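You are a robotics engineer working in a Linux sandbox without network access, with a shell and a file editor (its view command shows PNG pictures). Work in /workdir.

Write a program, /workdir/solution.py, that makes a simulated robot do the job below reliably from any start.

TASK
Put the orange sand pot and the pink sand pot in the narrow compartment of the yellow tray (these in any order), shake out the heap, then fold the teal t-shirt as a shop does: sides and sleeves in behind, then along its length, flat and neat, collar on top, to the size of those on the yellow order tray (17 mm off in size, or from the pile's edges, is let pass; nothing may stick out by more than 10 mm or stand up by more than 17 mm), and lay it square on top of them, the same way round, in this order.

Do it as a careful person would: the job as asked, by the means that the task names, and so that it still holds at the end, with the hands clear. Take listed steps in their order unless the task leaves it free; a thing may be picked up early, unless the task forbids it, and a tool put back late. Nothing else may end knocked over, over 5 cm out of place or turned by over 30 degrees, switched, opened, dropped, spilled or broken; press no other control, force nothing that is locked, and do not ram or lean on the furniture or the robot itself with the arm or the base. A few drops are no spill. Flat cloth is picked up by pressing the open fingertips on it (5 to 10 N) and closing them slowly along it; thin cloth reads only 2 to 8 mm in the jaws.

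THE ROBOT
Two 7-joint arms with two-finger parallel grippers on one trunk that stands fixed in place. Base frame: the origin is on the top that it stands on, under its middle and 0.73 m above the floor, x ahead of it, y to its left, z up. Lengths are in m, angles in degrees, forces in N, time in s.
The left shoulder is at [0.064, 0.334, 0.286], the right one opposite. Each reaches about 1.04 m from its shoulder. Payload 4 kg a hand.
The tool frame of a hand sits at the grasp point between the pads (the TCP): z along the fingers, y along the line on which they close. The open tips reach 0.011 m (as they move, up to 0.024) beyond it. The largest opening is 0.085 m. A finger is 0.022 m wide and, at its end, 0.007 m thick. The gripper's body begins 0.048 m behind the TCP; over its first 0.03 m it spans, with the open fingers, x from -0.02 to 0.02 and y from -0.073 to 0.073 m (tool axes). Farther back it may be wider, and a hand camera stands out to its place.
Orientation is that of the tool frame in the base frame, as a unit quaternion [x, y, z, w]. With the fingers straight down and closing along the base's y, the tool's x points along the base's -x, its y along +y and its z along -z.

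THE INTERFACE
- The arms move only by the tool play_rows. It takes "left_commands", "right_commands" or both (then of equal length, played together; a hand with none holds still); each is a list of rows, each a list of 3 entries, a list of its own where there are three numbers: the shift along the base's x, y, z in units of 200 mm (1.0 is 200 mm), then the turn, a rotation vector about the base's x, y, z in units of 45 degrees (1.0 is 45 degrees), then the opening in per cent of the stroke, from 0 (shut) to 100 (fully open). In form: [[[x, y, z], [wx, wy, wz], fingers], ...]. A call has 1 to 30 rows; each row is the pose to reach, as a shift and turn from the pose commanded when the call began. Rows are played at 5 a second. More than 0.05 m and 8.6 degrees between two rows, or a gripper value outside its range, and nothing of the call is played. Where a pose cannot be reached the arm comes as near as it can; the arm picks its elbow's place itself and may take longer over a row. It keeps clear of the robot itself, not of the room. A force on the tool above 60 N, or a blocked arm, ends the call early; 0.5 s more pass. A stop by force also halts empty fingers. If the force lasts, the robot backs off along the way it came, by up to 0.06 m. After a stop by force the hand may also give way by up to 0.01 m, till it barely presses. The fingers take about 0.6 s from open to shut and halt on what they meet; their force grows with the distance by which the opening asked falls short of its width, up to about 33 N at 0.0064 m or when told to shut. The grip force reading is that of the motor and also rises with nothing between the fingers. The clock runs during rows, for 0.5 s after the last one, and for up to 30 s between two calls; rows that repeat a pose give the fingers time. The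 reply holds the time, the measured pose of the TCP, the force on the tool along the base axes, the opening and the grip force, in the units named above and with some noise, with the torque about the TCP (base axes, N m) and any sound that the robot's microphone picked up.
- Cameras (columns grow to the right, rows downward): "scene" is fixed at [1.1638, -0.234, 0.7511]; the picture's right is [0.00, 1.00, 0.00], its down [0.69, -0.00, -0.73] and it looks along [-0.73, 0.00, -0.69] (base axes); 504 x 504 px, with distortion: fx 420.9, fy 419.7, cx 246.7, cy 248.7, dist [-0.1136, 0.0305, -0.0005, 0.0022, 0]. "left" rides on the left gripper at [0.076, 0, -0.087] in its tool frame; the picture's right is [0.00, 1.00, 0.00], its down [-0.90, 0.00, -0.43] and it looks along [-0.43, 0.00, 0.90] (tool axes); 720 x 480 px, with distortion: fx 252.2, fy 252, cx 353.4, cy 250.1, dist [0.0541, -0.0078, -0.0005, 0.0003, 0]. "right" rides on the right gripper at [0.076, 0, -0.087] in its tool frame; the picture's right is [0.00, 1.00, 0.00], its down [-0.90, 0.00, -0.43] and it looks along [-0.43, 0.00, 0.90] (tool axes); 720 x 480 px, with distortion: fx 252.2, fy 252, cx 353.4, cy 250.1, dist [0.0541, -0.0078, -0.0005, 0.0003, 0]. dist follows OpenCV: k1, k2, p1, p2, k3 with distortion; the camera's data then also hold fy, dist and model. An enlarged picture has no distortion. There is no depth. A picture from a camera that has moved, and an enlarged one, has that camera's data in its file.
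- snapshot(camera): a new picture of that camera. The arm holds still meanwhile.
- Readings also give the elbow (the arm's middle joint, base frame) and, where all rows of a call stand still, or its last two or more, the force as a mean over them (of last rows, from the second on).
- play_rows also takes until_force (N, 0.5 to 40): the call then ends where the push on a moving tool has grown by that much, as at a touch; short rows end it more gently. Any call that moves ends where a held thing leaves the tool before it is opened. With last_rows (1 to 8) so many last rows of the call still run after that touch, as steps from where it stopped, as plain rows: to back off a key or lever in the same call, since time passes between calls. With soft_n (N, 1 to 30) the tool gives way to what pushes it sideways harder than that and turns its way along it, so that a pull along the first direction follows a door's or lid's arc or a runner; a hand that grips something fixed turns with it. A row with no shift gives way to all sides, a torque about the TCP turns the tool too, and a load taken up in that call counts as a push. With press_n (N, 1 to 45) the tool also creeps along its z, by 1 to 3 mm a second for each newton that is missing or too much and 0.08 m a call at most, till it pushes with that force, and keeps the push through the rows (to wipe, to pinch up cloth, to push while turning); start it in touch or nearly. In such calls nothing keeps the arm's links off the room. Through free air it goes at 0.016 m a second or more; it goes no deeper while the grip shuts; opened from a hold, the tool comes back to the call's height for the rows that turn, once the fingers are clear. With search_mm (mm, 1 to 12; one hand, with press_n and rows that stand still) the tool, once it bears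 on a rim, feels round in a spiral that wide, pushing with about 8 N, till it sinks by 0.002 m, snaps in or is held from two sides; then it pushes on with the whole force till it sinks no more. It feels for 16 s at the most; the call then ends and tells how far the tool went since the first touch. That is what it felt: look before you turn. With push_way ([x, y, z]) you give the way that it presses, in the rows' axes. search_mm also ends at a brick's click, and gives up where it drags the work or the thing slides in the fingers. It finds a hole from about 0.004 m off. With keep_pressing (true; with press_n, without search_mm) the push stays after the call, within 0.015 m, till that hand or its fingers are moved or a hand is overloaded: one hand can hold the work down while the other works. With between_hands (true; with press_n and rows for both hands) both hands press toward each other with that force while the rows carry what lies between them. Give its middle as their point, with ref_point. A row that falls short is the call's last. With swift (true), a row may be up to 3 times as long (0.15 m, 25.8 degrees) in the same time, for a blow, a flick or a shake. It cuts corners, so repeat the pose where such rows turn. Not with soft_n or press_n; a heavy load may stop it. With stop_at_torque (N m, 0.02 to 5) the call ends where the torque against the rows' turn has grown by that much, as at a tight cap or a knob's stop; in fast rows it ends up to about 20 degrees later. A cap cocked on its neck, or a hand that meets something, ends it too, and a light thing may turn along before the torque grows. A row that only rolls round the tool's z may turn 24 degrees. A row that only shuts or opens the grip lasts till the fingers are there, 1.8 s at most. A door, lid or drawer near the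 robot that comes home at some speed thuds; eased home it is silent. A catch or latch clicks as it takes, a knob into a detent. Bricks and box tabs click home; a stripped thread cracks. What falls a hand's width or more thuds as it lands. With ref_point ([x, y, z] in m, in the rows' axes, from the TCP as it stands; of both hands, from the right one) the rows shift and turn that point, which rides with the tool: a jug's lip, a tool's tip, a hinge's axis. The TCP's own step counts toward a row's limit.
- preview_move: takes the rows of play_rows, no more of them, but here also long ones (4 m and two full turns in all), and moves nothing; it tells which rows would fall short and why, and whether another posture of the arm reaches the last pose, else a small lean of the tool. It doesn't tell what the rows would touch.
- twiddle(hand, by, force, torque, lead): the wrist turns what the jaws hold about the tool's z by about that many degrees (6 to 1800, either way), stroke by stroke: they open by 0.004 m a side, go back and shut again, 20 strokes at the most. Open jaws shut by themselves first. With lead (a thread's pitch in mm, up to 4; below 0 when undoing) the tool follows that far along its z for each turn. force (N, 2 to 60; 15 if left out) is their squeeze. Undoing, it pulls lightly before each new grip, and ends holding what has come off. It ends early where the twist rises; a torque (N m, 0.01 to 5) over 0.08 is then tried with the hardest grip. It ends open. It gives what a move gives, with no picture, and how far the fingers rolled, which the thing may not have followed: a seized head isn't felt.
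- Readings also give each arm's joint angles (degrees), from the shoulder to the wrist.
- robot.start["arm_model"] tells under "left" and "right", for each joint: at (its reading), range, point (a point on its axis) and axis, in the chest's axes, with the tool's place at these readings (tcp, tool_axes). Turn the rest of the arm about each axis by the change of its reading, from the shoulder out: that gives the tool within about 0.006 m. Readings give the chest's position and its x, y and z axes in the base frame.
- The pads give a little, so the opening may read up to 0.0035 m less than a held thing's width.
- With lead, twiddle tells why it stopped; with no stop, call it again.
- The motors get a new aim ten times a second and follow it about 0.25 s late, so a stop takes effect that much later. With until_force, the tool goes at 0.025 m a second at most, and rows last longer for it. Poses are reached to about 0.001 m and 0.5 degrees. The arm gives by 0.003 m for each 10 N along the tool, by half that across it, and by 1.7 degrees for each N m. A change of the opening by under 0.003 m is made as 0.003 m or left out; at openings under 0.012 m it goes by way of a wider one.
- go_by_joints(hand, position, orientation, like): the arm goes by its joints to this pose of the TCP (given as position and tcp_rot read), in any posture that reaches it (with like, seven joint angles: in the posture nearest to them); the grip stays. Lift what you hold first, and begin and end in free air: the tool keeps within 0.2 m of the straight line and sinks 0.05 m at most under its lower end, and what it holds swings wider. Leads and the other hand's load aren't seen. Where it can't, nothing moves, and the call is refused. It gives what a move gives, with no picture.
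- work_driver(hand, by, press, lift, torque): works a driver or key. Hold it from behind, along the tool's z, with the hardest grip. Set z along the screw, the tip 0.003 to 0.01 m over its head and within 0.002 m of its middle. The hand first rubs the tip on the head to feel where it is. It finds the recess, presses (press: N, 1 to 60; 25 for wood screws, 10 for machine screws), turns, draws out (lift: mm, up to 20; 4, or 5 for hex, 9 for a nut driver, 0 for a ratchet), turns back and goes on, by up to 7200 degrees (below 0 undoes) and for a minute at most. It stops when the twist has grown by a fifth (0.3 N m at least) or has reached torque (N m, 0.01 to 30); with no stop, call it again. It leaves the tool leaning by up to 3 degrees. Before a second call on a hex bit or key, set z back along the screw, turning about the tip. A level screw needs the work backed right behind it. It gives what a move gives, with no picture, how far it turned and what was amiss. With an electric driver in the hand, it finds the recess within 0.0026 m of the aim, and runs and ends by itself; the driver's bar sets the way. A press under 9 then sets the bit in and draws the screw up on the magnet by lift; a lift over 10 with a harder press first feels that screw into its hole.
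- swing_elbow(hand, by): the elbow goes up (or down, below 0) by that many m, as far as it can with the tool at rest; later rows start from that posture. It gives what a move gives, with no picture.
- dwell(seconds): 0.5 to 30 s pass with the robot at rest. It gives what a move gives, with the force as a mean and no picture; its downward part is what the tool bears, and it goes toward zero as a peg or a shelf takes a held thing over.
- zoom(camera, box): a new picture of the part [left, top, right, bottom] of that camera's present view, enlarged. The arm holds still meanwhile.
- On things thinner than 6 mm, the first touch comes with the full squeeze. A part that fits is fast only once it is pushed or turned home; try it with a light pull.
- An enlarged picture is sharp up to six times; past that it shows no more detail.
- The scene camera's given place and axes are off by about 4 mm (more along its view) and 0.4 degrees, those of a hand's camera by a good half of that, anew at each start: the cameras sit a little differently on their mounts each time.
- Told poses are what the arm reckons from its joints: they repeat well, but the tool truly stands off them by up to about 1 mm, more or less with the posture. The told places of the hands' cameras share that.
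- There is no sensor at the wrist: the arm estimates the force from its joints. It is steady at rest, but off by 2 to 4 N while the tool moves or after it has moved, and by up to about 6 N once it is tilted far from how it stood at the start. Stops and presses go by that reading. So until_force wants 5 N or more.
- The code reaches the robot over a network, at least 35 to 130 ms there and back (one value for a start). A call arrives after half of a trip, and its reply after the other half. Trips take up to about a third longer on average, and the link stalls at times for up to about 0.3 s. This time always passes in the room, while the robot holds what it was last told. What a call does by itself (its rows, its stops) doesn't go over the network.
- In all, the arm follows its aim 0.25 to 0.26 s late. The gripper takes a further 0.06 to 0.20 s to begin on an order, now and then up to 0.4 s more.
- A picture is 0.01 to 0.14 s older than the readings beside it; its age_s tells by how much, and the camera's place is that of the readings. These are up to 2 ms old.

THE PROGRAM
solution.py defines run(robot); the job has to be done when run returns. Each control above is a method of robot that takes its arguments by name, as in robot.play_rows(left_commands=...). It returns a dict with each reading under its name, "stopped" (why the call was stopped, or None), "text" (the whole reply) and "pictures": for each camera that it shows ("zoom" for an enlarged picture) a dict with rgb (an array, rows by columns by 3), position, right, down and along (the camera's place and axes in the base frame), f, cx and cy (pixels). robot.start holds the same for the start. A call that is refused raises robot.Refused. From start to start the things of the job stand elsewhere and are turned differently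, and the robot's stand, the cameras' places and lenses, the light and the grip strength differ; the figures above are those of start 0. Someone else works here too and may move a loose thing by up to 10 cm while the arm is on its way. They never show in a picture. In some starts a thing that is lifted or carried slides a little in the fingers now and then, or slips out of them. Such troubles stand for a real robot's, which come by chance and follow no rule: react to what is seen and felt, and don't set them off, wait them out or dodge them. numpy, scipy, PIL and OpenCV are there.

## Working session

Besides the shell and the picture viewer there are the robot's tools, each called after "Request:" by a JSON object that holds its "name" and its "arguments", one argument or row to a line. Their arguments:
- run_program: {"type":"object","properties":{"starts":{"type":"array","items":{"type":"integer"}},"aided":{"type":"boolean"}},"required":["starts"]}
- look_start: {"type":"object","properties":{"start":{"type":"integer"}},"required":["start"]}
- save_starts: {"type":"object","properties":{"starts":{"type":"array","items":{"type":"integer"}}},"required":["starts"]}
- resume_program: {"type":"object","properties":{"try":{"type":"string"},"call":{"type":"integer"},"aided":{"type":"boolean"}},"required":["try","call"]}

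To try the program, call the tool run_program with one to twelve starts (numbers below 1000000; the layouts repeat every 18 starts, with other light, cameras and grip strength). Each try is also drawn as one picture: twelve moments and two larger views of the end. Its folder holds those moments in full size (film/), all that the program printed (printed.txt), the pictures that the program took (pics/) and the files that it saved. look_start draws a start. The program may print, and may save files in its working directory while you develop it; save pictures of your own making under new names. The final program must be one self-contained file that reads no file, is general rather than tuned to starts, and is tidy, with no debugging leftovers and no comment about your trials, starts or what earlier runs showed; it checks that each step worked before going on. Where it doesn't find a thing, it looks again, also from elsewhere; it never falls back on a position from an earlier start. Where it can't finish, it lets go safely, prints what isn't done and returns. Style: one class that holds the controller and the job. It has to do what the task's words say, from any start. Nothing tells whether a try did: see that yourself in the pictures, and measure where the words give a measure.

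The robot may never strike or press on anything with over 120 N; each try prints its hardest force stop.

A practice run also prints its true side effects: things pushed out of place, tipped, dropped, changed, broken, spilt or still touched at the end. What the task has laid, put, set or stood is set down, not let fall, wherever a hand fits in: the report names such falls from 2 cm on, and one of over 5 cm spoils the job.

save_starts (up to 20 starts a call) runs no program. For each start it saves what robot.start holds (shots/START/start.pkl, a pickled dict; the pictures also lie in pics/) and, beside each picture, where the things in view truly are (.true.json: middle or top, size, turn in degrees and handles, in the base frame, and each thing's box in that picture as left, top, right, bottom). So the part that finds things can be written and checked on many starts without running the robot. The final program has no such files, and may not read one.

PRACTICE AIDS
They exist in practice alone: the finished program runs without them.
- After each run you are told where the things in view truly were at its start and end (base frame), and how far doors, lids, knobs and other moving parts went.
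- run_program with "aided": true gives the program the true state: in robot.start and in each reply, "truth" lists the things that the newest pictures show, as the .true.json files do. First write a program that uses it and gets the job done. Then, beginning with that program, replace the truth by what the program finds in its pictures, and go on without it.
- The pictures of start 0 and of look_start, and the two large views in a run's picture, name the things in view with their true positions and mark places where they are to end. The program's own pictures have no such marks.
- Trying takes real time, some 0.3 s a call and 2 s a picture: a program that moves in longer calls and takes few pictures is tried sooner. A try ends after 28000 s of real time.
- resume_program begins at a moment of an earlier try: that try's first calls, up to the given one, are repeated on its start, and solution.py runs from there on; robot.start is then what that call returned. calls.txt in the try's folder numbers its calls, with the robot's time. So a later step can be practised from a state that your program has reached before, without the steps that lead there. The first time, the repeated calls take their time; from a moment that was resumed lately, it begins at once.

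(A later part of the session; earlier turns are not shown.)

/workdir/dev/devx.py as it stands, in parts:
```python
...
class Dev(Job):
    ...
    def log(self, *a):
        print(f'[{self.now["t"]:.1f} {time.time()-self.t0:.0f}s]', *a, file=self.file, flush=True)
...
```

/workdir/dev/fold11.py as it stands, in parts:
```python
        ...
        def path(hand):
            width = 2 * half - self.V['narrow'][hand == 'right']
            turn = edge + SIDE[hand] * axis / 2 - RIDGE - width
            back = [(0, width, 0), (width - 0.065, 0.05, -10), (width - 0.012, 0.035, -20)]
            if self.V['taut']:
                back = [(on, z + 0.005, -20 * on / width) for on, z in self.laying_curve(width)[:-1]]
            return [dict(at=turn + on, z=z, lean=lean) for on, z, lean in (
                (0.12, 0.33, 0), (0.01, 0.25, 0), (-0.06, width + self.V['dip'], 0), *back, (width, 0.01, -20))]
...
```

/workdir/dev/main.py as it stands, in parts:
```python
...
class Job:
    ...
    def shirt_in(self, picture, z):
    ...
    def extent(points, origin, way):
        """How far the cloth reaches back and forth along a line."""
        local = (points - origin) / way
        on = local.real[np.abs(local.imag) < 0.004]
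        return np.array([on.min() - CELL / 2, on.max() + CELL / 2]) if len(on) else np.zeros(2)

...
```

```bash
cd /workdir/dev; cat fold11.py; echo ------; cat devx.py; echo -----; cat real.py res.py dry.py ids.py
```

```text
    # ---------------------------------------------------------------- folding

    def fold_sides(self, shirt, fit):
        """Hang the shirt from one side's fold line, and lay it down to and fro, collar to the left.

        The far side goes down first, the middle on top of it, and the near side trails under.
        """
        down, half = np.exp(1j * fit[2]), self.pile.size.imag / 2
        line = self.unfolded(fit, LENGTH / 2 + 1j * (half - 0.012))
        ends = line + down * (self.extent(shirt.points, line, down) + [0.024, -0.02] + 1j * np.array(self.V['line']))
        yaw = degrees(1j * down) % 180 + 90
        self.pinch({hand: dict(at=at, yaw=yaw, inward=side * down) for (hand, side), at in zip(SIDE.items(), ends)})
        axis = 1j * (abs(ends[0] - ends[1]) + 0.008)
        edge = STRIP_TOP - 0.045j - axis / 2 + half
        self.carry(*self.swing(edge, axis, 0.36, {hand: yaw + degrees(-1j / down) for hand in SIDE}), rest=1)
        self.state('hung')

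        def path(hand):
            width = 2 * half - self.V['narrow'][hand == 'right']
            turn = edge + SIDE[hand] * axis / 2 - RIDGE - width
            back = [(0, width, 0), (width - 0.065, 0.05, -10), (width - 0.012, 0.035, -20)]
            if self.V['taut']:
                back = [(on, z + 0.005, -20 * on / width) for on, z in self.laying_curve(width)[:-1]]
            return [dict(at=turn + on, z=z, lean=lean) for on, z, lean in (
                (0.12, 0.33, 0), (0.01, 0.25, 0), (-0.06, width + self.V['dip'], 0), *back, (width, 0.01, -20))]
        self.carry(*[dict(zip(SIDE, leg)) for leg in zip(*map(path, SIDE))], step=0.035)
        self.state('sides')
        self.release(*SIDE)

    def see_strip(self, hand, at):
        """The shirt with its sides in: the middle of its collar end, the way down, its length and widths."""
        strip = self.see_shirt(hand, at, 0.012)
        top, down = strip.points.mean(), -1j
        for _ in range(3):
            along = ((strip.points - top) / down).real
            top, length = top + down * (along.min() - CELL / 2), np.ptp(along) + CELL
            depths = np.arange(0.045, length - 0.02, 0.01)
            edges = np.array([self.extent(strip.points, top + depth * down, 1j * down) for depth in depths])
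            slope, offset = np.polyfit(depths, edges.mean(1), 1)
            top, down = top + 1j * down * offset, down * unit(1 + 1j * slope)
        strip.top, strip.down, strip.length, strip.widths = top, down, length, np.ptp(edges, axis=1)
        self.note_strip(strip)
        return strip

    def lay_on_pile(self, strip):
        """Lift the strip by its fold line, and lay both halves on the pile together, their ends first.

        The pinches are wide and well in from the edges, so that they hold the sides shut while it hangs.
        """
        V = self.V
        depth, opening, way, top = V['depth'], V['opening'], self.pile.collar, self.pile.top
        free, line = depth - opening / 100 * STROKE / 2, strip.top + depth * strip.down
        ends = self.extent(strip.points, line, 1j * strip.down) + [V['inset'], -V['inset']]
        middle, span, up = line + 1j * strip.down * ends.mean(), np.ptp(ends), -strip.down

        def leg(at, z, way, leans, **more):
            return {hand: dict(at=at + side * (0.5j * span + skew) * way, z=z, yaw=degrees(way) - 90 * side, lean=-1j * way * lean,
                               inward=-1j * side * way, **more) for (hand, side), lean in zip(SIDE.items(), leans)}
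        skew = 0
        spots = leg(middle, 0, up, V['lean0'])
        if V['lean0'][1] > -10:
            self.move(self.aside('right'))
            self.ready('left', spots['left']['yaw'])
            self.move({'left': dict(spots['left'], at=middle - 0.11 + 0.1j, z=0.13, lean=10)})
            self.pinch({'right': spots['right']}, 0.004, opening)
            self.move({'right': leg(middle, 0.012, up, (0, V['lean0'][0] - 27))['right']})
            self.pinch({'left': spots['left']}, 0.004, opening)
        else:
            self.pinch(spots, 0.004, opening)
        self.state('strip held')
        skew = V['skew']
        self.carry(leg(middle, 0.1, up, (18 - 10j, -8 + 5j)), leg(middle, top + free + 0.04, up, (22 - 15j, -6 + 8j)), step=0.03)
        self.side_view(middle, 0.15, 0.18)
        touch, slip = self.pile.at + way * (depth / 2 + V['past'] + V['slip']), V['slip']
        self.carry(leg(touch + 0.01 * way, top + free + 0.03, way, (26 - 18j, 12j)), rest=2, step=0.03)
        self.side_view(touch, 0.15, 0.18)
        end, leans = touch - way * (free + slip), (28 - 12j, 20j)
        self.carry(*[leg(touch - way * (on + slip * min(1, 3 * on / free)), top + 0.008 + z, way, (26 - 16j, 15j))
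                     for on, z in self.laying_curve(free)[:-1]], leg(end, top + 0.022, way, leans), step=0.03)
        self.state('on pile')
        self.move(leg(end - 0.012 * way, top + 0.022, way, leans, grip=45), step=0.004)
        self.move(leg(end - 0.05 * way, top + 0.03, way, leans), step=0.015)
        self.withdraw(*SIDE)

    def survey(self):
        """Heights over the pile, from three pictures. Rows run across the pile, columns toward its collar."""
        local = np.arange(-0.16, 0.16, 0.001) + 1j * np.arange(-0.14, 0.14, 0.001)[:, None]
        spots = self.pile.at + self.pile.collar * local
        pictures = [self.look('right', self.pile.at + shift, 0.30, 12) for shift in (-0.02 - 0.06j, -0.02 + 0.06j, 0.03)]
        levels, costs = np.arange(0, 0.12, 0.0015), []
        for z in levels:
            grains = []
            for picture in pictures:
                grey = np.log(self.top_view(picture, z, spots).sum(-1) + 10)
                grain = grey - cv2.GaussianBlur(grey, (0, 0), 4)
                grains.append(grain / np.sqrt(cv2.GaussianBlur(grain ** 2, (0, 0), 4) + 1e-6))
            costs.append(cv2.GaussianBlur(np.var(grains, axis=0), (0, 0), 4))
        heights = cv2.medianBlur(np.argmin(costs, axis=0).astype(np.uint8), 11) * levels[1]
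        return SimpleNamespace(local=local, heights=heights, view=self.top_view(pictures[-1], 0.06, spots))

    def pat(self, spots, z=0.055):
        legs = []
        for spot in spots:
            at = self.pile.at + self.pile.collar * spot
            legs += [{'right': dict(at=at, z=0.10, yaw=degrees(self.pile.collar) + 90, grip=28)}, {'right': dict(z=z)}, {'right': dict(z=0.10)}]
        self.move({'right': dict(legs[0]['right'], z=0.14)}, *legs)

    def humps(self, survey, count):
        heights, spots = survey.heights * (np.abs(survey.local.real) < 0.1) * (np.abs(survey.local.imag) < 0.08), []
        heights = cv2.GaussianBlur(heights, (0, 0), 4)
        for _ in range(count):
            spots.append(survey.local.flat[heights.argmax()])
            heights[np.abs(survey.local - spots[-1]) < 0.02] = 0
        return spots

    def fold(self, shirt, fit):
        self.fold_sides(shirt, fit)
        self.see_tray()
        strip = self.see_strip('right', STRIP_TOP - 0.22j)
        self.side_view(strip.top + strip.down * 0.22, 0.01, 0.24)
        self.lay_on_pile(strip)
        self.log('PILE DONE')
        self.final('laid')
        self.pat([complex(a, b) for b in (-0.066, -0.022, 0.022, 0.066) for a in (-0.075, -0.02, 0.025, 0.07)])
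        survey = self.final('patted')
        self.pat(self.humps(survey, 8), 0.053)
        self.final('again')
------


import time, json
class Dev(Job):
    def __init__(self, robot):
        super().__init__(robot)
        self.t0 = time.time(); self.file = open('log.txt', 'w'); self.n = 0; self.cam = 'right'
        self.truth = robot.start.get('truth')
    def log(self, *a):
        print(f'[{self.now["t"]:.1f} {time.time()-self.t0:.0f}s]', *a, file=self.file, flush=True)
    def say(self, *a):
        self.log(*a); print(*a, flush=True)
    def fmt(self, h):
        p = self.pose(h)
        return f"{h[0]} ({p[0].real:.3f},{p[0].imag:.3f},{p[1].real:.4f}) yaw {p[2].real:.0f} lean ({p[3].real:.0f},{p[3].imag:.0f}) gap {self.now[h+'_finger_gap']} F {self.now[h+'_wrist_force']} q {[round(a) for a in self.now[h+'_joint angles']]} el {np.round(self.now[h+'_elbow'],2).tolist()}"
    def state(self, tag):
        for h in SIDE: self.log(' ', tag, self.fmt(h))
    def move(self, *legs, **kw):
        ok = super().move(*legs, **kw)
        hands = [h for h in SIDE if any(h in l for l in legs)]
        if not ok and 'press_n' not in kw or self.now['stopped']:
            self.log('!! SHORT', self.now['stopped'], {h: {k: np.round(v, 3) for k, v in legs[-1].get(h, {}).items()} for h in hands}, self.now['text'][:300].replace('\n', ' '))
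        for h in hands: self.log('    ', 'press' if 'press_n' in kw else 'move', self.fmt(h))
        return ok
    def thing(self, name):
        for x in self.truth or []:
            if x['name'] == name: return x
    def picture(self, hand, *a):
        self.cam = hand
        real = self.robot
        class Spy:
            start = real.start
            def zoom(s, **k):
                r = real.zoom(**k); self.truth = r.get('truth'); return r
        self.robot = Spy()
        try: p = super().picture(hand, *a)
        finally: self.robot = real
        t = self.thing('teal t-shirt')
        if t: self.log('truth', {k: t[k] for k in ('own_corners', 'neck', 'lies_open', 'top_z')}, t['centre'][2])
        return p
    def save(self, tag, view, crop=True):
        self.n += 1
        im = np.clip(view, 0, 255).astype(np.uint8)
        if crop: im = im[45:345, 70:450]
        im = np.ascontiguousarray(im[:, :, ::-1]); cv2.putText(im, tag, (3, 14), 0, 0.45, (255, 255, 255), 1)
        cv2.imwrite(f'v{self.n:02d}.png', im)
    def colour(self, view):
        return view * self.wood.get(self.cam, 1)
    def note(self, shirt, score, fit):
        t = self.thing('teal t-shirt') or {}
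        self.log('fit', round(score, 3), np.round(fit, 3).tolist(), 'face', shirt.printed is not None)
        im = np.ascontiguousarray(self.colour(shirt.view))
        if score > 0.7: cv2.drawContours(im, cv2.findContours(self.silhouette(fit, MAP_SHAPE, CELL), 0, 1)[0], -1, (255, 0, 0), 1)
        self.save(f"{score:.2f} open {t.get('lies_open')} top {t.get('top_z')}", im)
    def note_strip(self, s):
        t = self.thing('teal t-shirt') or {}
        self.log('strip', np.round(s.top, 3), round(degrees(s.down), 1), 'len', round(s.length, 3), 'widths', np.round(s.widths[::3], 3).tolist())
        self.save(f"L {s.length:.3f} W {s.widths.min():.3f}-{s.widths.max():.3f} top {t.get('top_z')}", self.colour(s.view))
    def tip_spot(self, shirt, tip):
        spot = super().tip_spot(shirt, tip)
        im = np.ascontiguousarray(self.colour(shirt.view)); cv2.circle(im, tuple(cells(spot['at']).astype(int).tolist()), 4, (255, 0, 0), -1)
        self.save('tip', im)
        return spot
    def pinch(self, spots, *a):
        self.log('pinch', {h: np.round(s['at'], 3).item() for h, s in spots.items()}, a)
        super().pinch(spots, *a)
    def hang_and_lay(self, shirt, fit, edge):
        self.log('pass', edge)
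        return super().hang_and_lay(shirt, fit, edge)
    def lay(self, end, way, axis, length, **k):
        super().lay(end, way, axis, length, **k)
    def side_view(self, at, z, r):
        p = self.robot.start['pictures']['scene']
        d = np.array([at.real, at.imag, z]) - p['position']; k = d @ p['along']
        u = p['cx'] + p['f'] * (d @ p['right']) / k; v = p['cy'] + p['f'] * (d @ p['down']) / k; r = p['f'] * r / k
        try: self.robot.zoom(camera='scene', box=[int(max(0, u - r)), int(max(0, v - r)), int(min(504, u + r)), int(min(504, v + r))])
        except self.robot.Refused: pass
    def hand_views(self):
        for h in SIDE: self.robot.snapshot(camera=h)
    def final(self, tag):
        s = self.survey()
        t = self.thing('teal t-shirt') or {}
        self.log(tag, t)
        im = np.ascontiguousarray(np.clip(self.colour(s.view), 0, 255).astype(np.uint8))
        hm = np.ascontiguousarray(cv2.applyColorMap(np.clip((s.heights - 0.046) / 0.04 * 255, 0, 255).astype('B'), cv2.COLORMAP_TURBO)[:, :, ::-1])
        for i in (im, hm): cv2.rectangle(i, (160 - 114, 140 - 94), (160 + 114, 140 + 94), (255, 0, 0), 1)
        self.save(f"{tag} top {t.get('top_z')} med {np.median(s.heights[60:220, 60:240]):.3f}", np.hstack([im, hm]), False)
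        if tag != 'patted': self.side_view(self.pile.at, 0.06, 0.17)
        return s
    def true_pile(self):
        N = [t for t in self.robot.start['truth'] if t['name'].startswith('narrow')][0]
        v = 1j * np.exp(1j * np.radians(N['yaw']))
        self.pile = SimpleNamespace(at=complex(*N['top'][:2]) + 0.178 * v, collar=v, size=0.229 + 0.189j, top=0.046)
        self.tray = SimpleNamespace(near=0.564, at=self.pile.at - 0.04j)

class Dry(Dev):
    def holds(self, *hands): return all(self.grip[h] < 1 for h in hands)
    def move(self, *legs, **kw):
        kw.pop('press_n', None)
        legs = [{h: (dict(w, z=max(np.real(w['z']), self.floor)) if isinstance(w, dict) and 'z' in w else w) for h, w in l.items()} for l in legs]
        return super().move(*legs, **kw)
    def fake(self, mask, printed=0j):
        mask = (mask > 0).astype(np.uint8)
        view = np.full(MAP_SHAPE + (3,), 100, np.float32); view[mask > 0] = (50, 120, 118)
        return SimpleNamespace(view=view, mask=mask, seen=np.ones_like(mask), points=places(cv2.findNonZero(mask)), printed=np.array([printed]))
    def see_shirt(self, hand='right', at=0.36 + 0j, z=0):
        self.look(hand, at)
        return self.queue.pop(0)
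    def see_tray(self): self.look('right', self.tray.at - 0.05, 0.40, 10)
    def side_view(self, *a): pass
    def hand_views(self): pass
    def final(self, tag):
        for shift in (-0.02 - 0.06j, -0.02 + 0.06j, 0.03): self.look('right', self.pile.at + shift, 0.30, 12)
    def humps(self, *a): return [0.08 + 0.07j, -0.09 - 0.07j, 0.08 - 0.07j]
    def script(self, k):
        Z = lambda: np.zeros(MAP_SHAPE, np.uint8)
        h = np.array([.35 - .11j, .31 - .08j, .28 - .12j, .24 - .08j, .15 - .13j, .16 - .23j, .28 - .24j, .3 - .16j])
        heap = self.fake(self.paint(Z(), h if k % 2 else 0.487 - 0.322j - h, 1))
        bundle = lambda s: self.fake(self.paint(Z(), np.array([.37 + .27j * s, .43, .39 - .22j * s, .33 - .1j * s]), 1))
        ss = self.fake(self.silhouette([.335, 0, 0 , np.pi, 0, .25, 0], MAP_SHAPE, CELL))
        P = False
        if P: ss.printed = None
        flat = lambda P, y=0: self.fake(self.silhouette([.335, y, np.pi if P else 0], MAP_SHAPE, CELL), 0.4 if P else 0.28)
        box = lambda a, b: self.fake(self.paint(Z(), np.array([.297 + 1j * a, .483 + 1j * a, .483 + 1j * b, .297 + 1j * b]), 1))
        self.queue = [heap, bundle(1), ss, flat(P, -0.035), flat(P, -0.01), box(.235, -.205)]

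BASE = dict(rounds=16, open=0.024, narrow=(0.052, 0.064), line=(0.011, 0.009), taut=True, dip=-0.012,
            depth=0.228, opening=85, inset=0.048, skew=0.004, slip=0.03, past=0.010, lean0=(17, 8))
ORDER = [n % 18 for n in range(112, 124)]
def variant(me):
    i = ORDER.index(me) if me in ORDER else me % 12
    V = dict(BASE)
    V['lean0'] = (17, [3, 8, 13][i % 3])
    V['slip'] = [0.025, 0.05][i // 3 % 2]
    if i >= 6: V['narrow'], V['line'] = (0.046, 0.055), (0.014, 0.012)
    return V
-----

def run(robot):
    import traceback
    s = Dev(robot)
    me = IDS[min(IDS, key=lambda k: np.hypot(*(np.array(k) - s.thing('orange sand pot')['centre'][:2])))]
    s.V = variant(me); s.log(me, s.V)
    try:
        s.ready('right', 180); s.ready('left', 90)
        s.put_pots(); s.log('POTS DONE', s.tray, s.pile)
        shirt, fit = s.spread(); s.log('SPREAD DONE')
        s.fold(shirt, fit)
    except Exception:
        s.say(traceback.format_exc()[-300:])
    s.say('done')

def run(robot):
    import traceback
    pics = {c: robot.snapshot(camera=c)['pictures'][c] for c in ('left', 'right', 'scene')}
    start = dict(robot.dwell(seconds=0.5), pictures=pics)
    class R:
        def __getattr__(s, k): return start if k == 'start' else getattr(robot, k)
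    s = Dev(R())
    s.V = dict(BASE); s.log(0, s.V)
    s.grip = {h: 100.0 if start[h + '_finger_gap'] > 0.08 else 40.0 for h in SIDE}
    try:
        STEPS(s)
    except Exception:
        s.say(traceback.format_exc()[-400:])
    s.say('done')

def STEPS(s):
    s.V.update(slip=0.015, inset=0.055, lean0=(17, 12))
    s.pile = SimpleNamespace(at=0.7371 - 0.1172j, collar=0.08136 + 0.99668j, size=0.222 + 0.184j, top=0.046)
    s.log('POTS DONE', s.pile)
    strip = s.see_strip('right', STRIP_TOP - 0.22j)
    s.lay_on_pile(strip)
    s.final('laid')

def run(robot, floor=0.125):
    s = Dry(robot); s.floor = floor
    me = IDS[tuple(s.thing('orange sand pot')['centre'][:2])]
    s.V = variant(me); s.log(me, s.V)
    s.true_pile(); s.script(me)
    s.ready('right',180); s.ready('left',90)
    shirt, fit = s.spread()
    s.fold(shirt, fit)
    s.say('done')
IDS = {(0.52, -0.274): 0, (0.499, -0.229): 1, (0.507, -0.277): 2, (0.491, -0.239): 3, (0.517, -0.236): 4, (0.506, -0.22): 5, (0.518, -0.224): 6, (0.5, -0.242): 7, (0.523, -0.281): 8, (0.502, -0.249): 9, (0.504, -0.277): 10, (0.512, -0.262): 11, (0.513, -0.247): 12, (0.496, -0.266): 13, (0.5, -0.237): 14, (0.496, -0.276): 15, (0.5, -0.282): 16, (0.522, -0.239): 17}
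```

```bash
cd /workdir/dev; cat ins.py; echo ------; cat po.py; echo -----; cat mock.py t5.py; ls /workdir; ls /workdir/tries 2>/dev/null | tail -30
```

```text
# offline inspection of packs
import sys,glob,cv2,json,re,numpy as np,pickle,os
from types import SimpleNamespace as namespace
def load(f):
    j=json.load(open(f[:-3]+'json')); j['rgb']=cv2.GaussianBlur(cv2.imread(f)[:,:,::-1].astype('f'),(0,0),0.8); return j
def top_view(p,z,spots):
    rays=np.stack([spots.real,spots.imag,z+0*spots.real],-1)-p['position']; d=rays@p['along']
    return cv2.remap(p['rgb'],(p['cx']+p['f']*(rays@p['right'])/d).astype('f'),(p['cy']+p['f']*(rays@p['down'])/d).astype('f'),1)
def case(key,which):
    D='/workdir/runs/'+key.replace('_','_start'); L=open(D+'/log.txt').read().split('\n')
    l=[x for x in L if 'POTS DONE' in x][0]; pile=eval(l[l.rindex('namespace'):])
    TT=[eval(x[x.index('{'):]) for x in L if re.search(r'\] (laid|patted|again) \{',x)]
    al=[f for f in sorted(glob.glob(D+'/pics/*_zoom.png')) if json.load(open(f[:-3]+'json'))['position'][2]<0.6]
    fs=al[-3*len(TT):][3*which:3*which+3]
    P=[load(f) for f in fs]; w=load(al[0])['rgb'].reshape(-1,3); w=np.median(w/(w[:,:1]+.1),0).astype('f')
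    for p in P: p['rgb']=p['rgb']/w
    return pile,P,TT[which]
local=np.arange(-0.15,0.15,0.001)+1j*np.arange(-0.135,0.135,0.001)[:,None]
def heights(P,spots,s=4):
    levels,costs=np.arange(0.03,0.11,0.001),[]
    for z in levels:
        G=[]
        for p in P:
            g=np.log(top_view(p,z,spots).sum(-1)+10); g=g-cv2.GaussianBlur(g,(0,0),3)
            G.append(g/np.sqrt(cv2.GaussianBlur(g**2,(0,0),3)+1e-6))
        costs.append(cv2.GaussianBlur(np.var(G,axis=0),(0,0),s))
    return np.argmin(costs,axis=0).astype('B'),np.min(costs,axis=0)
if __name__=='__main__':
    ims=[]
    for key in sys.argv[1].split(','):
        pile,P,T=case(key,int(sys.argv[2])); spots=pile.at+pile.collar*local
        H,C=heights(P,spots,3); H=cv2.medianBlur(H,9)*0.001+0.03
        v=top_view(P[2],0.064,spots); g=np.log(v.sum(-1)+10)
        g=cv2.GaussianBlur(g,(0,0),sigmaX=5,sigmaY=1); val=cv2.morphologyEx(g,cv2.MORPH_BLACKHAT,np.ones((11,1),'B'))
        a=np.clip(v*np.array([1,.8,.5])*200/np.percentile(v[...,0],90),0,255).astype('B')[:,:,::-1].copy()
        h=cv2.applyColorMap(np.clip((H-0.04)/0.045*255,0,255).astype('B'),cv2.COLORMAP_TURBO)
        b=cv2.applyColorMap(np.clip(val/0.3*255,0,255).astype('B'),cv2.COLORMAP_INFERNO)
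        cv2.putText(a,f"{key} {T['top_z']}",(3,15),0,.5,(255,255,255),1); ims.append(np.hstack([a,h,b]))
    while len(ims)%2: ims.append(ims[0]*0)
    cv2.imwrite('/tmp/m.png',np.vstack([np.hstack(ims[i:i+2]) for i in range(0,len(ims),2)]))
------
# pack outlines in the pile frame: po.py run ks tagindex
import sys,glob,cv2,json,re,numpy as np
from types import SimpleNamespace as namespace
run,ks,which=sys.argv[1],sys.argv[2].split(','),int(sys.argv[3])
def load(f):
    j=json.load(open(f[:-3]+'json')); j['rgb']=cv2.GaussianBlur(cv2.imread(f)[:,:,::-1].astype('f'),(0,0),0.8); return j
def top_view(p,z,spots):
    rays=np.stack([spots.real,spots.imag,np.full(spots.shape,z)],-1)-p['position']; d=rays@p['along']
    return cv2.remap(p['rgb'],(p['cx']+p['f']*(rays@p['right'])/d).astype('f'),(p['cy']+p['f']*(rays@p['down'])/d).astype('f'),1)
ims=[]
for k in ks:
    D=f'/workdir/runs/{run}_start{k}' if '_' not in k else '/workdir/runs/'+k.replace('_','_start'); L=open(D+'/log.txt').read().split('\n')
    l=[x for x in L if 'POTS DONE' in x][0]; pile=eval(l[l.rindex('namespace'):])
    TT=[eval(x[x.index('{'):]) for x in L if re.search(r'\] (laid|patted|again) \{',x)]
    if len(TT)<=which: continue
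    T=TT[which]
    fs=[f for f in sorted(glob.glob(D+'/pics/*_zoom.png')) if json.load(open(f[:-3]+'json'))['position'][2]<0.6][-3*len(TT):][3*which:3*which+3]
    local=np.arange(-0.15,0.15,0.001)+1j*np.arange(-0.135,0.135,0.001)[:,None]; spots=pile.at+pile.collar*local
    v=top_view(load(fs[2]),0.062,spots)
    if which: pass
    w=np.median(v[:8].reshape(-1,3),0); b=v/(w/w[0]); teal=(b[...,1]>1.42*b[...,0])&(b[...,2]<1.7*b[...,1])
    c=max(cv2.findContours(teal.astype('B'),0,1)[0],key=cv2.contourArea); m=cv2.drawContours(np.zeros(teal.shape,'B'),[c],-1,1,-1)>0
    far=[-local.imag[:,0][m[:,150+a]].min() for a in (-90,-45,0,30,60,85)]; near=[local.imag[:,0][m[:,150+a]].max() for a in (-90,-45,0,30,60,85)]
    loc=lambda p:(complex(*p[:2])-pile.at)/pile.collar
    f=lambda z:f'({z.real*1e3:.0f},{z.imag*1e3:.0f})'
    V=eval(L[0][L[0].index('{'):])
    print(k,V.get('lean0'),V['slip'],V['narrow'][0],'far',np.round(np.array(far)*1e3).astype(int),'near',np.round(np.array(near)*1e3).astype(int),'ends',round(local.real[m].min()*1e3),round(local.real[m].max()*1e3),'neck',f(loc(T['neck'])),'hem',*[f(loc(p)) for p in T['own_corners'][:2]],'corners',*[f(loc(p)) for p in T['corners']],T['top_z'])
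    im=np.ascontiguousarray(np.clip(v*200/np.percentile(v[...,0],90),0,255).astype('B')[:,:,::-1]); im=cv2.resize(im,None,fx=1.5,fy=1.5)
    P=lambda z:(int((z.real+.15)*1500),int((z.imag+.135)*1500))
    cv2.rectangle(im,P(-.1145-.0945j),P(.1145+.0945j),(0,0,255),1)
    for p in T['corners']: cv2.circle(im,P(loc(p)),3,(255,0,255),-1)
    for p in T['own_corners']+[T['neck']]: cv2.circle(im,P(loc(p)),3,(0,255,255),-1)
    cv2.putText(im,k,(3,15),0,.6,(255,255,255),2); ims.append(im)
n=min(4,len(ims))
while len(ims)%n: ims.append(ims[0]*0)
cv2.imwrite('/tmp/m.png',np.vstack([np.hstack(ims[i:i+n]) for i in range(0,len(ims),n)]))
-----
import numpy as np, pickle, json
from scipy.spatial.transform import Rotation as Rot
class Refused(Exception): pass
SH = {'left': np.array([0.064, 0.334, 0.286]), 'right': np.array([0.064, -0.334, 0.286])}
def margins(h, p, r):
    z = r.apply([0, 0, 1]); w = p - 0.3095 * z - SH[h]; d = np.linalg.norm(w)
    if not 0.15 < d < 0.733: return d, 180, 0, w + SH[h], SH[h]
    u = w / d; up = np.array([0, 0, 1.0]) - u * u[2]; up /= np.linalg.norm(up)
    a = (0.421 ** 2 - 0.314 ** 2 + d * d) / (2 * d); e = a * u + np.sqrt(0.421 ** 2 - a * a) * up
    f = w - e; n = np.cross(up, u); x = r.apply([1, 0, 0])
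    ref = -np.cross(n, z); q7 = np.degrees(np.arctan2(x @ np.cross(z, ref), x @ ref))
    return d, np.degrees(np.arccos(f @ z / 0.314)), q7, w + SH[h], e + SH[h]
def balls(h, p, r):
    d, q6, q7, w, e = margins(h, p, r)
    B = [(SH[h] + (e - SH[h]) * t, 0.05) for t in np.linspace(0, 1, 8)] + [(e + (w - e) * t, 0.045) for t in np.linspace(0, 1, 8)]
    B += [(p + r.apply([0, 0, -k]), 0.043) for k in np.linspace(0.09, 0.3, 7)] + [(p + r.apply([0.076, 0, -0.087]), 0.022), (p + r.apply([0.05, 0, -0.17]), 0.03)]
    B += [(p + r.apply([0, k, -0.06]), 0.02) for k in (-0.045, 0, 0.045)] + [(SH[h] * [1, 1, k], 0.05) for k in (0.1, 0.4, 0.7)]
    return np.array([b[0] for b in B]), np.array([b[1] for b in B])
class Mock:
    Refused = Refused
    def __init__(s, i):
        s.start = pickle.load(open(f'/workdir/shots/{i}/start.pkl', 'rb'))
        s.start['truth'] = json.load(open(f'/workdir/shots/{i}/pics/000_scene.true.json'))['things']
        s.st = dict(s.start); s.n = 0
    def reply(s):
        s.n += 1
        return dict(s.st, stopped=None)
    def go_by_joints(s, hand, position, orientation, like=None):
        s.st[hand + '_position'] = position; s.st[hand + '_tcp_rot'] = orientation; return s.reply()
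    def play_rows(s, left_commands=None, right_commands=None, **kw):
        import traceback
        who = [f.name for f in traceback.extract_stack() if f.name not in ('move', 'play_rows', '<module>', 'run')][-2:]
        tr = {}; warn = {}
        if left_commands and right_commands: assert len(left_commands) == len(right_commands)
        for h, rows in (('left', left_commands), ('right', right_commands)):
            if not rows: continue
            assert 1 <= len(rows) <= 30
            json.dumps(rows)
            p0 = np.array(s.st[h + '_position']); r0 = Rot.from_quat(s.st[h + '_tcp_rot']); pp, rr = p0, r0
            m = 3 if kw.get('swift') else 1
            tr[h] = []
            for d, w, g in rows:
                p = p0 + 0.2 * np.array(d); r = Rot.from_rotvec(np.radians(45 * np.array(w))) * r0
                assert np.linalg.norm(p - pp) <= 0.05 * m and np.degrees((r * rr.inv()).magnitude()) <= 8.6 * m and 0 <= g <= 100, (h, p - pp, np.degrees((r * rr.inv()).magnitude()))
                pp, rr = p, r; tr[h].append((p, r))
                dd, q6, q7, w, e = margins(h, p, r)
                if not (0.247 < dd < 0.728 and q6 < 114): warn['reach' + h] = (p.round(3), round(dd, 3), round(q6))
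                if abs(q7) > 168: warn['q7' + h] = (p.round(3), round(q7))
                if h == 'left' and max(e[1], w[1]) > 0.40: warn['wall'] = (p.round(3), e.round(2), w.round(2))
            s.st[h + '_position'] = pp.tolist(); s.st[h + '_tcp_rot'] = rr.as_quat().tolist(); s.st[h + '_finger_gap'] = max(0.004, g * 0.00085)
            n = len(rows)
        worst = 0.025
        for k in range(n):
            (a, ra), (b, rb) = [balls(h, *(tr[h][k] if h in tr else (np.array(s.st[h + '_position']), Rot.from_quat(s.st[h + '_tcp_rot'])))) for h in ('left', 'right')]
            D = np.linalg.norm(a[:, None] - b, axis=-1) - ra[:, None] - rb
            if D.min() < worst: worst = D.min(); warn['arms'] = (round(float(worst), 3), tuple(int(v) for v in np.unravel_index(D.argmin(), D.shape)), a[16].round(2), b[16].round(2))
        if warn: print('  !!', s.n, who, warn)
        s.st['t'] += 0.2 * n + 0.6
        return s.reply()
    def snapshot(s, camera): return s.reply()
    def dwell(s, seconds): return s.reply()
    def zoom(s, camera, box):
        r = s.reply(); r['pictures'] = {'zoom': s.start['pictures'][camera]}; return r
import sys,os; sys.path[:0]=['/workdir','/workdir/dev']; os.chdir('/workdir/tmp')
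import solution as S, mock
for i in map(int,sys.argv[1:]):
    print('=====',i); m=mock.Mock(i); S.run(m,0.0); print(m.st['t'],m.n); os.system('grep -E "] pass|SHORT|strip|refit" log.txt | cut -c1-200')
dev
pics
runs
shots
solution.py
start0
tmp
```

```bash
cd /workdir/dev; cat ns.py; ls /workdir/runs | tail -30; ls /workdir/runs/027_start113 /workdir/runs/027_start113/pics | head -80; grep -n "SPREAD DONE" -B6 -A3 /workdir/runs/027_start113/log.txt | cut -c1-260
```

```text
import sys,re,glob,numpy as np
for run in sys.argv[1].split(','):
  for D in sorted(glob.glob(f'/workdir/runs/{run}_start*'),key=lambda d:int(d.split('start')[1])):
    L=open(D+'/log.txt').read().split('\n')
    if len(L)<3: continue
    V=eval(L[0][L[0].index('{'):]); t=None
    for l in L:
        if '] truth' in l: t=eval(l[l.index('{'):l.rindex('}')+1])
        if '] strip' in l:
            m=re.search(r'strip \((.*?)\) (\S+) len (\S+) widths (.*)',l); top=complex(m[1]); d=np.exp(1j*np.radians(float(m[2]))); w=eval(m[4])
            q=[(complex(*p[:2])-top)/d for p in t['own_corners']+[t['neck']]]
            print(D[14:].ljust(12),V['narrow'],V['line'],f"L {m[3]} W {w[1]*1e3:.0f} {w[6]*1e3:.0f} {w[-1]*1e3:.0f} top {t['top_z']} neck {q[4].imag*1e3:.0f} hem {q[0].imag*1e3:.0f} {q[1].imag*1e3:.0f} sl {q[2].imag*1e3:.0f} {q[3].imag*1e3:.0f}")
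            break
020_start0
021_start0
022_start7
023_start7
024_start7
025_start100
025_start101
025_start102
025_start103
025_start104
025_start105
025_start106
025_start107
025_start108
025_start109
025_start110
025_start111
026_start106
027_start112
027_start113
027_start114
027_start115
027_start116
027_start117
027_start118
027_start119
027_start120
027_start121
027_start122
027_start123
/workdir/runs/027_start113:
calls.txt
film
film.png
log.txt
pics
printed.txt
solution.py
v01.png
v02.png
v03.png
v04.png
v05.png
v06.png
v07.png
v08.png
v09.png
v10.png

/workdir/runs/027_start113/pics:
000_left.json
000_left.png
000_right.json
000_right.png
000_scene.json
000_scene.png
007_zoom.json
007_zoom.png
009_zoom.json
009_zoom.png
011_zoom.json
011_zoom.png
014_zoom.json
014_zoom.png
025_zoom.json
025_zoom.png
027_zoom.json
027_zoom.png
029_zoom.json
029_zoom.png
032_zoom.json
032_zoom.png
043_zoom.json
043_zoom.png
046_zoom.json
046_zoom.png
060_zoom.json
060_zoom.png
077_zoom.json
077_zoom.png
095_zoom.json
095_zoom.png
112_zoom.json
112_zoom.png
128_zoom.json
128_zoom.png
131_zoom.json
131_zoom.png
132_zoom.json
132_zoom.png
150_zoom.json
150_zoom.png
152_zoom.json
152_zoom.png
160_zoom.json
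160_zoom.png
163_zoom.json
163_zoom.png
166_zoom.json
166_zoom.png
167_zoom.json
167_zoom.png
174_zoom.json
174_zoom.png
177_zoom.json
177_zoom.png
181_zoom.json
181_zoom.png
186_zoom.json
186_zoom.png
114-[176.6 824s]      move r (0.197,-0.131,0.0964) yaw 270 lean (-1,-1) gap 0.034 F [-0.6, -0.7, 0.2] q [43, 12, -14, 137, 5, 33, 29] el [0.13, -0.27, 0.7]
115-[178.9 826s]      move l (0.400,0.340,0.1993) yaw 90 lean (0,0) gap 0.0337 F [0.8, -0.4, 1.5] q [0, 10, 3, 112, -1, 58, 93] el [0.13, 0.33, 0.7]
116-[182.1 830s]      move r (0.364,-0.000,0.4295) yaw 180 lean (-0,0) gap 0.0851 F [0.8, -1.9, 0.0] q [46, 20, -1, 55, 0, 105, -48] el [0.16, -0.23, 0.68]
117-[182.1 831s] truth {'own_corners': [[0.556, -0.18, 0.002], [0.57, 0.117, 0.013], [0.256, 0.138, 0.004], [0.205, -0.177, 0.008]], 'neck': [0.144, 0.002, 0.002], 'lies_open': 0.88, 'top_z': 0.035} 0.005
118-[182.1 831s] fit 0.938 [0.345, -0.022, -0.06] face True
119-[182.1 831s] open? [0.013 0.008 0.004] [-0.001  0.001]
120:[182.1 831s] SPREAD DONE
121-[182.1 831s] pinch {'left': (0.172+0.079j), 'right': (0.544+0.055j)} ()
122-[193.6 840s]      move l (0.173,0.079,0.1100) yaw 177 lean (0,0) gap 0.0337 F [0.2, 0.1, 2.8] q [49, 14, -20, 131, 8, 37, -71] el [0.13, 0.26, 0.7]
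123-[193.6 840s]      move r (0.544,0.055,0.1102) yaw 176 lean (0,-0) gap 0.0344 F [-1.0, -1.3, 0.9] q [38, 50, -2, 61, 2, 69, -43] el [0.32, -0.14, 0.56]
```

```bash
cd /workdir/dev; cat > op.py <<'EOF'
# the open shirt before fold_sides: cases
import sys,re,glob,json,cv2,numpy as np
from types import SimpleNamespace as namespace
def load(f):
    j=json.load(open(f[:-3]+'json')); j['rgb']=cv2.GaussianBlur(cv2.imread(f)[:,:,::-1].astype('f'),(0,0),0.8)
    for k in ('position','right','down','along'): j[k]=np.array(j[k])
    return j
def top_view(p,z,spots):
    rays=np.stack([spots.real,spots.imag,z+0*spots.real],-1)-p['position']; d=rays@p['along']
    return cv2.remap(p['rgb'],(p['cx']+p['f']*(rays@p['right'])/d).astype('f'),(p['cy']+p['f']*(rays@p['down'])/d).astype('f'),1)
def cases(runs):
  for run in runs.split(','):
    for D in sorted(glob.glob(f'/workdir/runs/{run}_start*'),key=lambda d:int(d.split('start')[1])):
        L=open(D+'/log.txt').read().split('\n')
        i=[k for k,l in enumerate(L) if 'SPREAD DONE' in l]
        if not i: continue
        i=i[0]; t=float(L[i][1:].split()[0])
        T=[l for l in L[:i] if '] truth' in l][-1]; T=eval(T[T.index('{'):T.rindex('}')+1])
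        F=[l for l in L[:i] if '] fit' in l][-1]; F=eval(F[F.rindex('['):F.rindex(']')+1])
        n=sum('] truth' in l for l in L[:i])
        calls=[l.split() for l in open(D+'/calls.txt') if 'zoom' in l]
        yield D,L,i,t,T,F,calls
if __name__=='__main__':
    for D,L,i,t,T,F,calls in cases(sys.argv[1]):
        print(D,t,calls[-18:-10]); break
EOF
python3 op.py 027; head -20 /workdir/runs/027_start113/calls.txt
```

```text
/workdir/runs/027_start113 182.1 [['75', '147.0', 's', 'zoom'], ['89', '182.1', 's', 'zoom'], ['102', '216.4', 's', 'zoom'], ['105', '220.1', 's', 'zoom'], ['106', '220.2', 's', 'zoom'], ['121', '255.8', 's', 'zoom'], ['123', '260.4', 's', 'zoom'], ['130', '274.1', 's', 'zoom']]
1 7.5 s go_by_joints
2 11.0 s go_by_joints
3 12.1 s play_rows
4 13.9 s play_rows
5 14.0 s zoom
6 17.2 s play_rows
7 17.3 s zoom
8 18.5 s play_rows
9 18.6 s zoom
10 21.0 s play_rows
11 21.1 s zoom
12 22.8 s play_rows
13 24.3 s play_rows
14 26.6 s play_rows
15 28.0 s play_rows
16 29.0 s play_rows
17 30.1 s play_rows
18 31.0 s play_rows
19 34.2 s play_rows
20 34.2 s zoom
```

```bash
cd /workdir/dev; cat >> op.py <<'EOF'
def open_pics(runs):
    for D,L,i,t,T,F,calls in cases(runs):
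        fs=sorted(glob.glob(D+'/pics/*_zoom.png'))
        k=[j for j,c in enumerate(calls) if float(c[1])<=t+0.3][-1]
        p=load(fs[k]); w=load(fs[0])['rgb'].reshape(-1,3); w=np.median(w/(w[:,:1]+.1),0).astype('f'); p['rgb']=p['rgb']/w
        yield D,p,T,F,w
EOF
cat > op2.py <<'EOF'
from op import *
ims=[]
for D,p,T,F,w in open_pics(sys.argv[1]):
    mid=complex(F[0],F[1]); down=np.exp(1j*F[2])
    local=np.arange(-0.03,0.30,0.001)[:,None]+1j*np.arange(-0.17,0.17,0.001)
    spots=mid+(local-0.437/2)*down
    v=top_view(p,0.005,spots)*w
    im=np.ascontiguousarray(np.clip(v*190/np.percentile(v[...,0],90),0,255).astype('B')[:,:,::-1])
    n=(complex(*T['neck'][:2])-mid)/down+0.437/2
    cv2.circle(im,(int((n.imag+.17)*1000),int((n.real+.03)*1000)),2,(0,0,255),-1); cv2.line(im,(170,0),(170,20),(255,0,0),1)
    cv2.putText(im,D[-12:],(3,12),0,.45,(255,255,255),1); ims.append(im)
ims=ims[:12]
while len(ims)%4: ims.append(ims[0]*0)
cv2.imwrite('/tmp/m.png',np.vstack([np.hstack(ims[i:i+4]) for i in range(0,len(ims),4)]))
EOF
python3 op2.py 027
```

```text
(no output)
```

View /tmp/m.png

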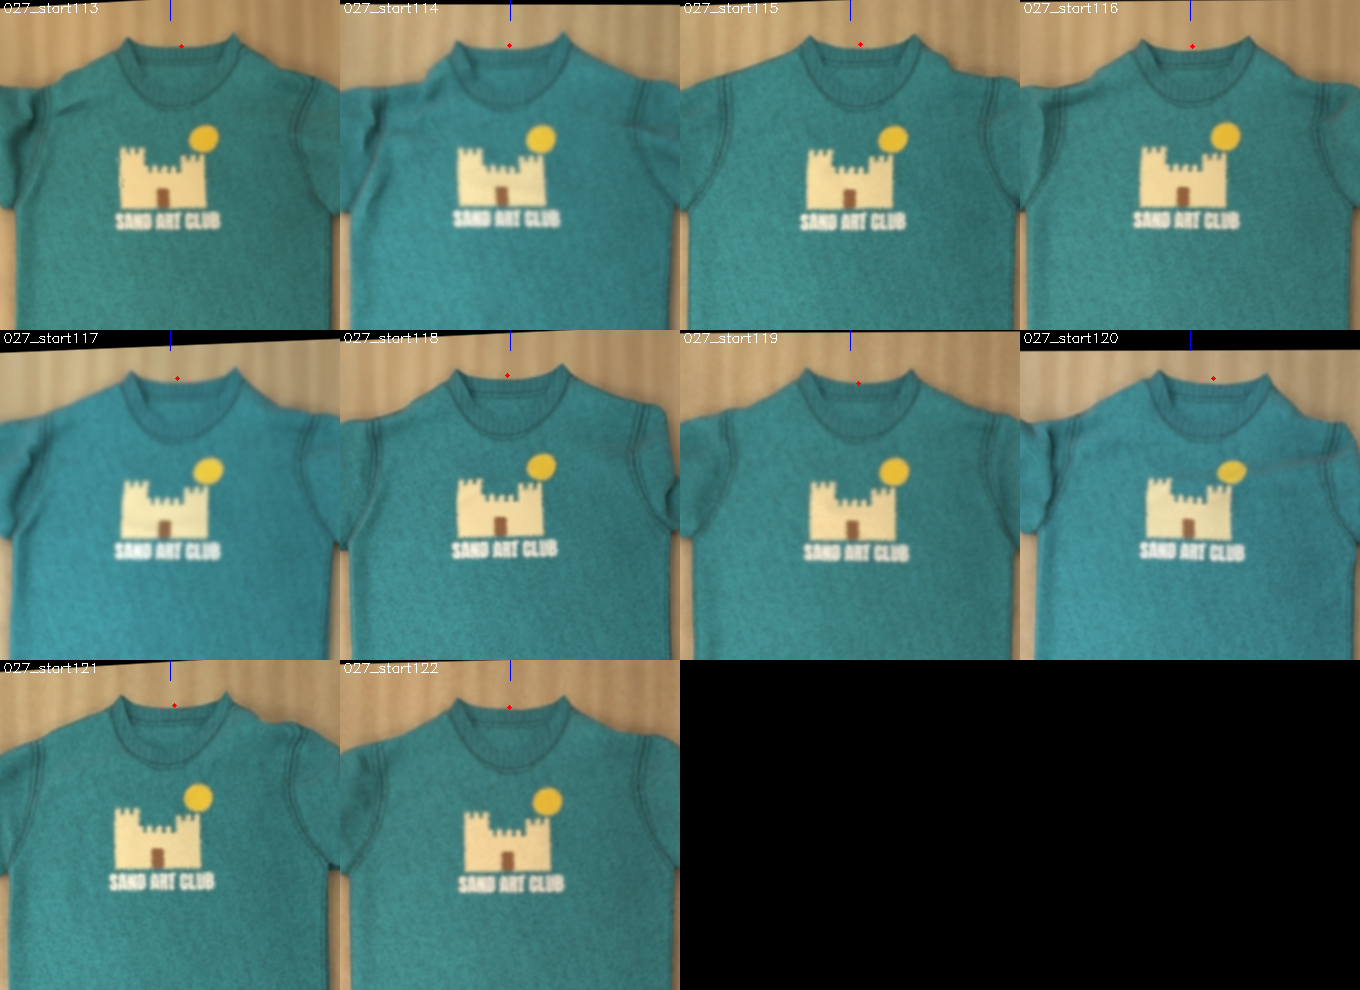

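```bash
cd /workdir/dev; cat main.py tray.py > /tmp/J.py; cat > op3.py <<'EOF'
from op import *
sys.path.insert(0,'/tmp'); import J
for D,p,T,F,w in open_pics(sys.argv[1]):
    j=J.Job.__new__(J.Job); j.pile=namespace(at=0.75-0.1j,collar=1j,size=0.22+0.18j)
    s=j.shirt_in(p,0.005)
    mid=complex(F[0],F[1]); down=np.exp(1j*F[2])
    loc=(s.points-mid)/down+0.437/2
    tips=[]
    for side in (1,-1):
        q=loc[np.abs(loc.imag-side*0.054)<0.035]
        tips.append(q[q.real<q.real.min()+0.003].mean())
    n=(complex(*T['neck'][:2])-mid)/down+0.437/2
    hem=[(complex(*c[:2])-mid)/down+0.437/2 for c in T['own_corners'][:2]]
    e=j.extent(s.points,mid+0.18*down,1j*down)
    print(D[-12:],np.round(np.array(tips)*1e3),'mid',round(np.mean(tips).imag*1e3),'true',round(n.imag*1e3),'hem',round(np.mean(hem).imag*1e3),'ext',np.round(e*1e3),round(e.mean()*1e3))
EOF
python3 op3.py 025,027; python3 ns.py 025,027
```

```text
025_start100 [ 8.+52.j 17.-51.j] mid 1 true -2 hem 1 ext [-152.  165.] 7
025_start101 [5.+50.j 9.-53.j] mid -2 true -2 hem -2 ext [-160.  158.] -1
025_start102 [10.+58.j  8.-47.j] mid 5 true 4 hem -4 ext [-159.  161.] 1
025_start103 [ 8.+60.j 12.-43.j] mid 8 true 10 hem 5 ext [-153.  161.] 4
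025_start104 [13.+60.j 17.-45.j] mid 8 true 7 hem 4 ext [-159.  161.] 1
025_start105 [10.+60.j 15.-45.j] mid 7 true 7 hem -7 ext [-160.  159.] -1
025_start106 [ 9.+61.j 11.-42.j] mid 10 true 11 hem -1 ext [-159.  162.] 2
025_start107 [12.+59.j 10.-44.j] mid 7 true 6 hem 3 ext [-155.  160.] 3
025_start108 [2.+55.j 4.-36.j] mid 10 true 9 hem -1 ext [-161.  153.] -4
025_start109 [3.+46.j 9.-45.j] mid 1 true -1 hem 8 ext [-156.  160.] 2
025_start100 (0.058, 0.07) (0.008, 0.006) L 0.437 W 170 168 166 top 0.025 neck -2 hem -42 44 sl -50 65
025_start101 (0.052, 0.064) (0.011, 0.009) L 0.436 W 176 178 162 top 0.025 neck -5 hem -58 42 sl -42 59
025_start102 (0.058, 0.07) (0.008, 0.006) L 0.439 W 170 174 166 top 0.026 neck 2 hem -43 52 sl -55 48
025_start103 (0.052, 0.064) (0.011, 0.009) L 0.436 W 176 182 170 top 0.025 neck 8 hem -47 49 sl -46 49
025_start104 (0.058, 0.07) (0.008, 0.006) L 0.432 W 180 180 176 top 0.037 neck 3 hem -68 54 sl -31 51
025_start105 (0.052, 0.064) (0.011, 0.009) L 0.44 W 176 174 164 top 0.026 neck 2 hem -58 55 sl -38 59
025_start106 (0.058, 0.07) (0.008, 0.006) L 0.438 W 178 180 164 top 0.025 neck 11 hem -56 43 sl -43 51
025_start107 (0.052, 0.064) (0.011, 0.009) L 0.432 W 178 174 170 top 0.036 neck 3 hem -73 49 sl -32 29
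025_start108 (0.058, 0.07) (0.008, 0.006) L 0.443 W 176 180 180 top 0.026 neck 1 hem -29 42 sl -43 55
025_start109 (0.052, 0.064) (0.011, 0.009) L 0.442 W 178 180 186 top 0.026 neck -1 hem -28 37 sl -44 54
025_start111 (0.052, 0.064) (0.011, 0.009) L 0.44 W 174 178 184 top 0.028 neck -3 hem -64 71 sl -41 61
027_start113 (0.052, 0.064) (0.011, 0.009) L 0.44 W 180 172 178 top 0.032 neck 10 hem -51 52 sl -33 55
027_start114 (0.052, 0.064) (0.011, 0.009) L 0.441 W 168 166 184 top 0.03 neck -8 hem -46 44 sl -44 70
027_start115 (0.052, 0.064) (0.011, 0.009) L 0.44 W 176 174 158 top 0.025 neck 9 hem -44 34 sl -51 52
027_start116 (0.052, 0.064) (0.011, 0.009) L 0.441 W 176 176 172 top 0.025 neck -5 hem -52 69 sl -54 60
027_start117 (0.052, 0.064) (0.011, 0.009) L 0.437 W 166 166 160 top 0.025 neck 8 hem -29 44 sl -49 68
027_start118 (0.046, 0.055) (0.014, 0.012) L 0.439 W 176 182 172 top 0.025 neck -13 hem -46 74 sl -45 65
027_start119 (0.046, 0.055) (0.014, 0.012) L 0.435 W 174 172 170 top 0.023 neck 10 hem -44 60 sl -55 65
027_start120 (0.046, 0.055) (0.014, 0.012) L 0.435 W 186 180 174 top 0.026 neck 8 hem -51 56 sl -54 34
027_start121 (0.046, 0.055) (0.014, 0.012) L 0.442 W 176 174 166 top 0.026 neck 3 hem -48 55 sl 3 72
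027_start122 (0.046, 0.055) (0.014, 0.012) L 0.434 W 180 182 194 top 0.041 neck -6 hem -65 60 sl -27 64Traceback (most recent call last):
  File "/workdir/dev/op3.py", line 3, in <module>
    for D,p,T,F,w in open_pics(sys.argv[1]):
                     ~~~~~~~~~^^^^^^^^^^^^^
  File "/workdir/dev/op.py", line 27, in open_pics
    for D,L,i,t,T,F,calls in cases(runs):
                             ~~~~~^^^^^^
  File "/workdir/dev/op.py", line 17, in cases
    i=i[0]; t=float(L[i][1:].split()[0])
              ~~~~~^^^^^^^^^^^^^^^^^^^^^
ValueError: could not convert string to float: 'shirt,'
```

```bash
cd /workdir/dev; python3 po.py 027 113,114,115,116,117,118,119,120,121,122 2; grep "again {" /workdir/runs/027_start113/log.txt | cut -c1-900
```

```text
113 (17, 8) 0.025 0.052 far [84 86 92 94 94 88] near [ 91  98 104 106 105  95] ends -121 114 neck (105,5) hem (74,78) (65,-55) corners (96,-78) (85,107) (-112,85) (-107,-83) 0.076
114 (17, 13) 0.025 0.052 far [85 81 83 83 83 80] near [82 85 89 92 91 85] ends -121 113 neck (86,12) hem (87,53) (70,-55) corners (-105,-79) (98,-68) (87,90) (-107,82) 0.078
115 (17, 3) 0.05 0.052 far [81 90 92 96 94 80] near [ 85  90 101 103 105  82] ends -130 103 neck (77,11) hem (75,83) (61,-59) corners (-109,-75) (84,-90) (59,111) (-127,82) 0.081
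116 (17, 8) 0.05 0.052 far [86 91 96 99 98 96] near [ 89  92  98 101 100  98] ends -115 117 neck (97,25) hem (85,70) (97,-90) corners (-100,-80) (97,-90) (92,100) (-112,89) 0.076
117 (17, 13) 0.05 0.052 far [81 82 82 82 81 76] near [ 87  90  97 100 101  76] ends -125 105 neck (85,16) hem (79,29) (100,-64) corners (97,-76) (72,106) (-116,86) (-109,-80) 0.077
118 (17, 3) 0.025 0.046 far [ 82  90  97 102 104  97] near [91 91 97 98 98 98] ends -114 116 neck (101,20) hem (86,32) (69,-77) corners (-102,-83) (84,-98) (91,103) (-103,95) 0.077
119 (17, 8) 0.025 0.046 far [85 86 86 86 84 80] near [79 81 91 94 87 73] ends -122 109 neck (91,9) hem (72,55) (97,-63) corners (-98,-88) (101,-77) (80,85) (-120,75) 0.078
120 (17, 13) 0.025 0.046 far [85 90 93 93 91 84] near [ 92 100 107 107 109  86] ends -136 113 neck (97,17) hem (52,43) (61,-46) corners (-109,-82) (98,-68) (74,116) (-123,95) 0.075
121 (17, 3) 0.05 0.046 far [ 86  98 114 116 114  83] near [89 92 96 99 97 81] ends -125 103 neck (89,4) hem (87,37) (67,-92) corners (56,-117) (82,92) (-110,90) (-118,-84) 0.084
122 (17, 8) 0.05 0.046 far [ 92  91  94 105 109  81] near [ 93  96 100 100 100  98] ends -120 113 neck (101,18) hem (81,46) (74,-86) corners (70,-116) (88,103) (-112,88) (-111,-95) 0.079
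[319.9 1425s] again {'name': 'teal t-shirt', 'centre': [0.737, -0.13, 0.058], 'corners': [[0.828, -0.03, 0.062], [0.642, -0.025, 0.044], [0.647, -0.223, 0.061], [0.815, -0.233, 0.057]], 'top_z': 0.076, 'own_corners': [[0.67, -0.038, 0.06], [0.802, -0.059, 0.05], [0.715, -0.087, 0.063], [0.763, -0.077, 0.061]], 'lies_open': 0.3, 'neck': [0.746, -0.014, 0.047]}
```

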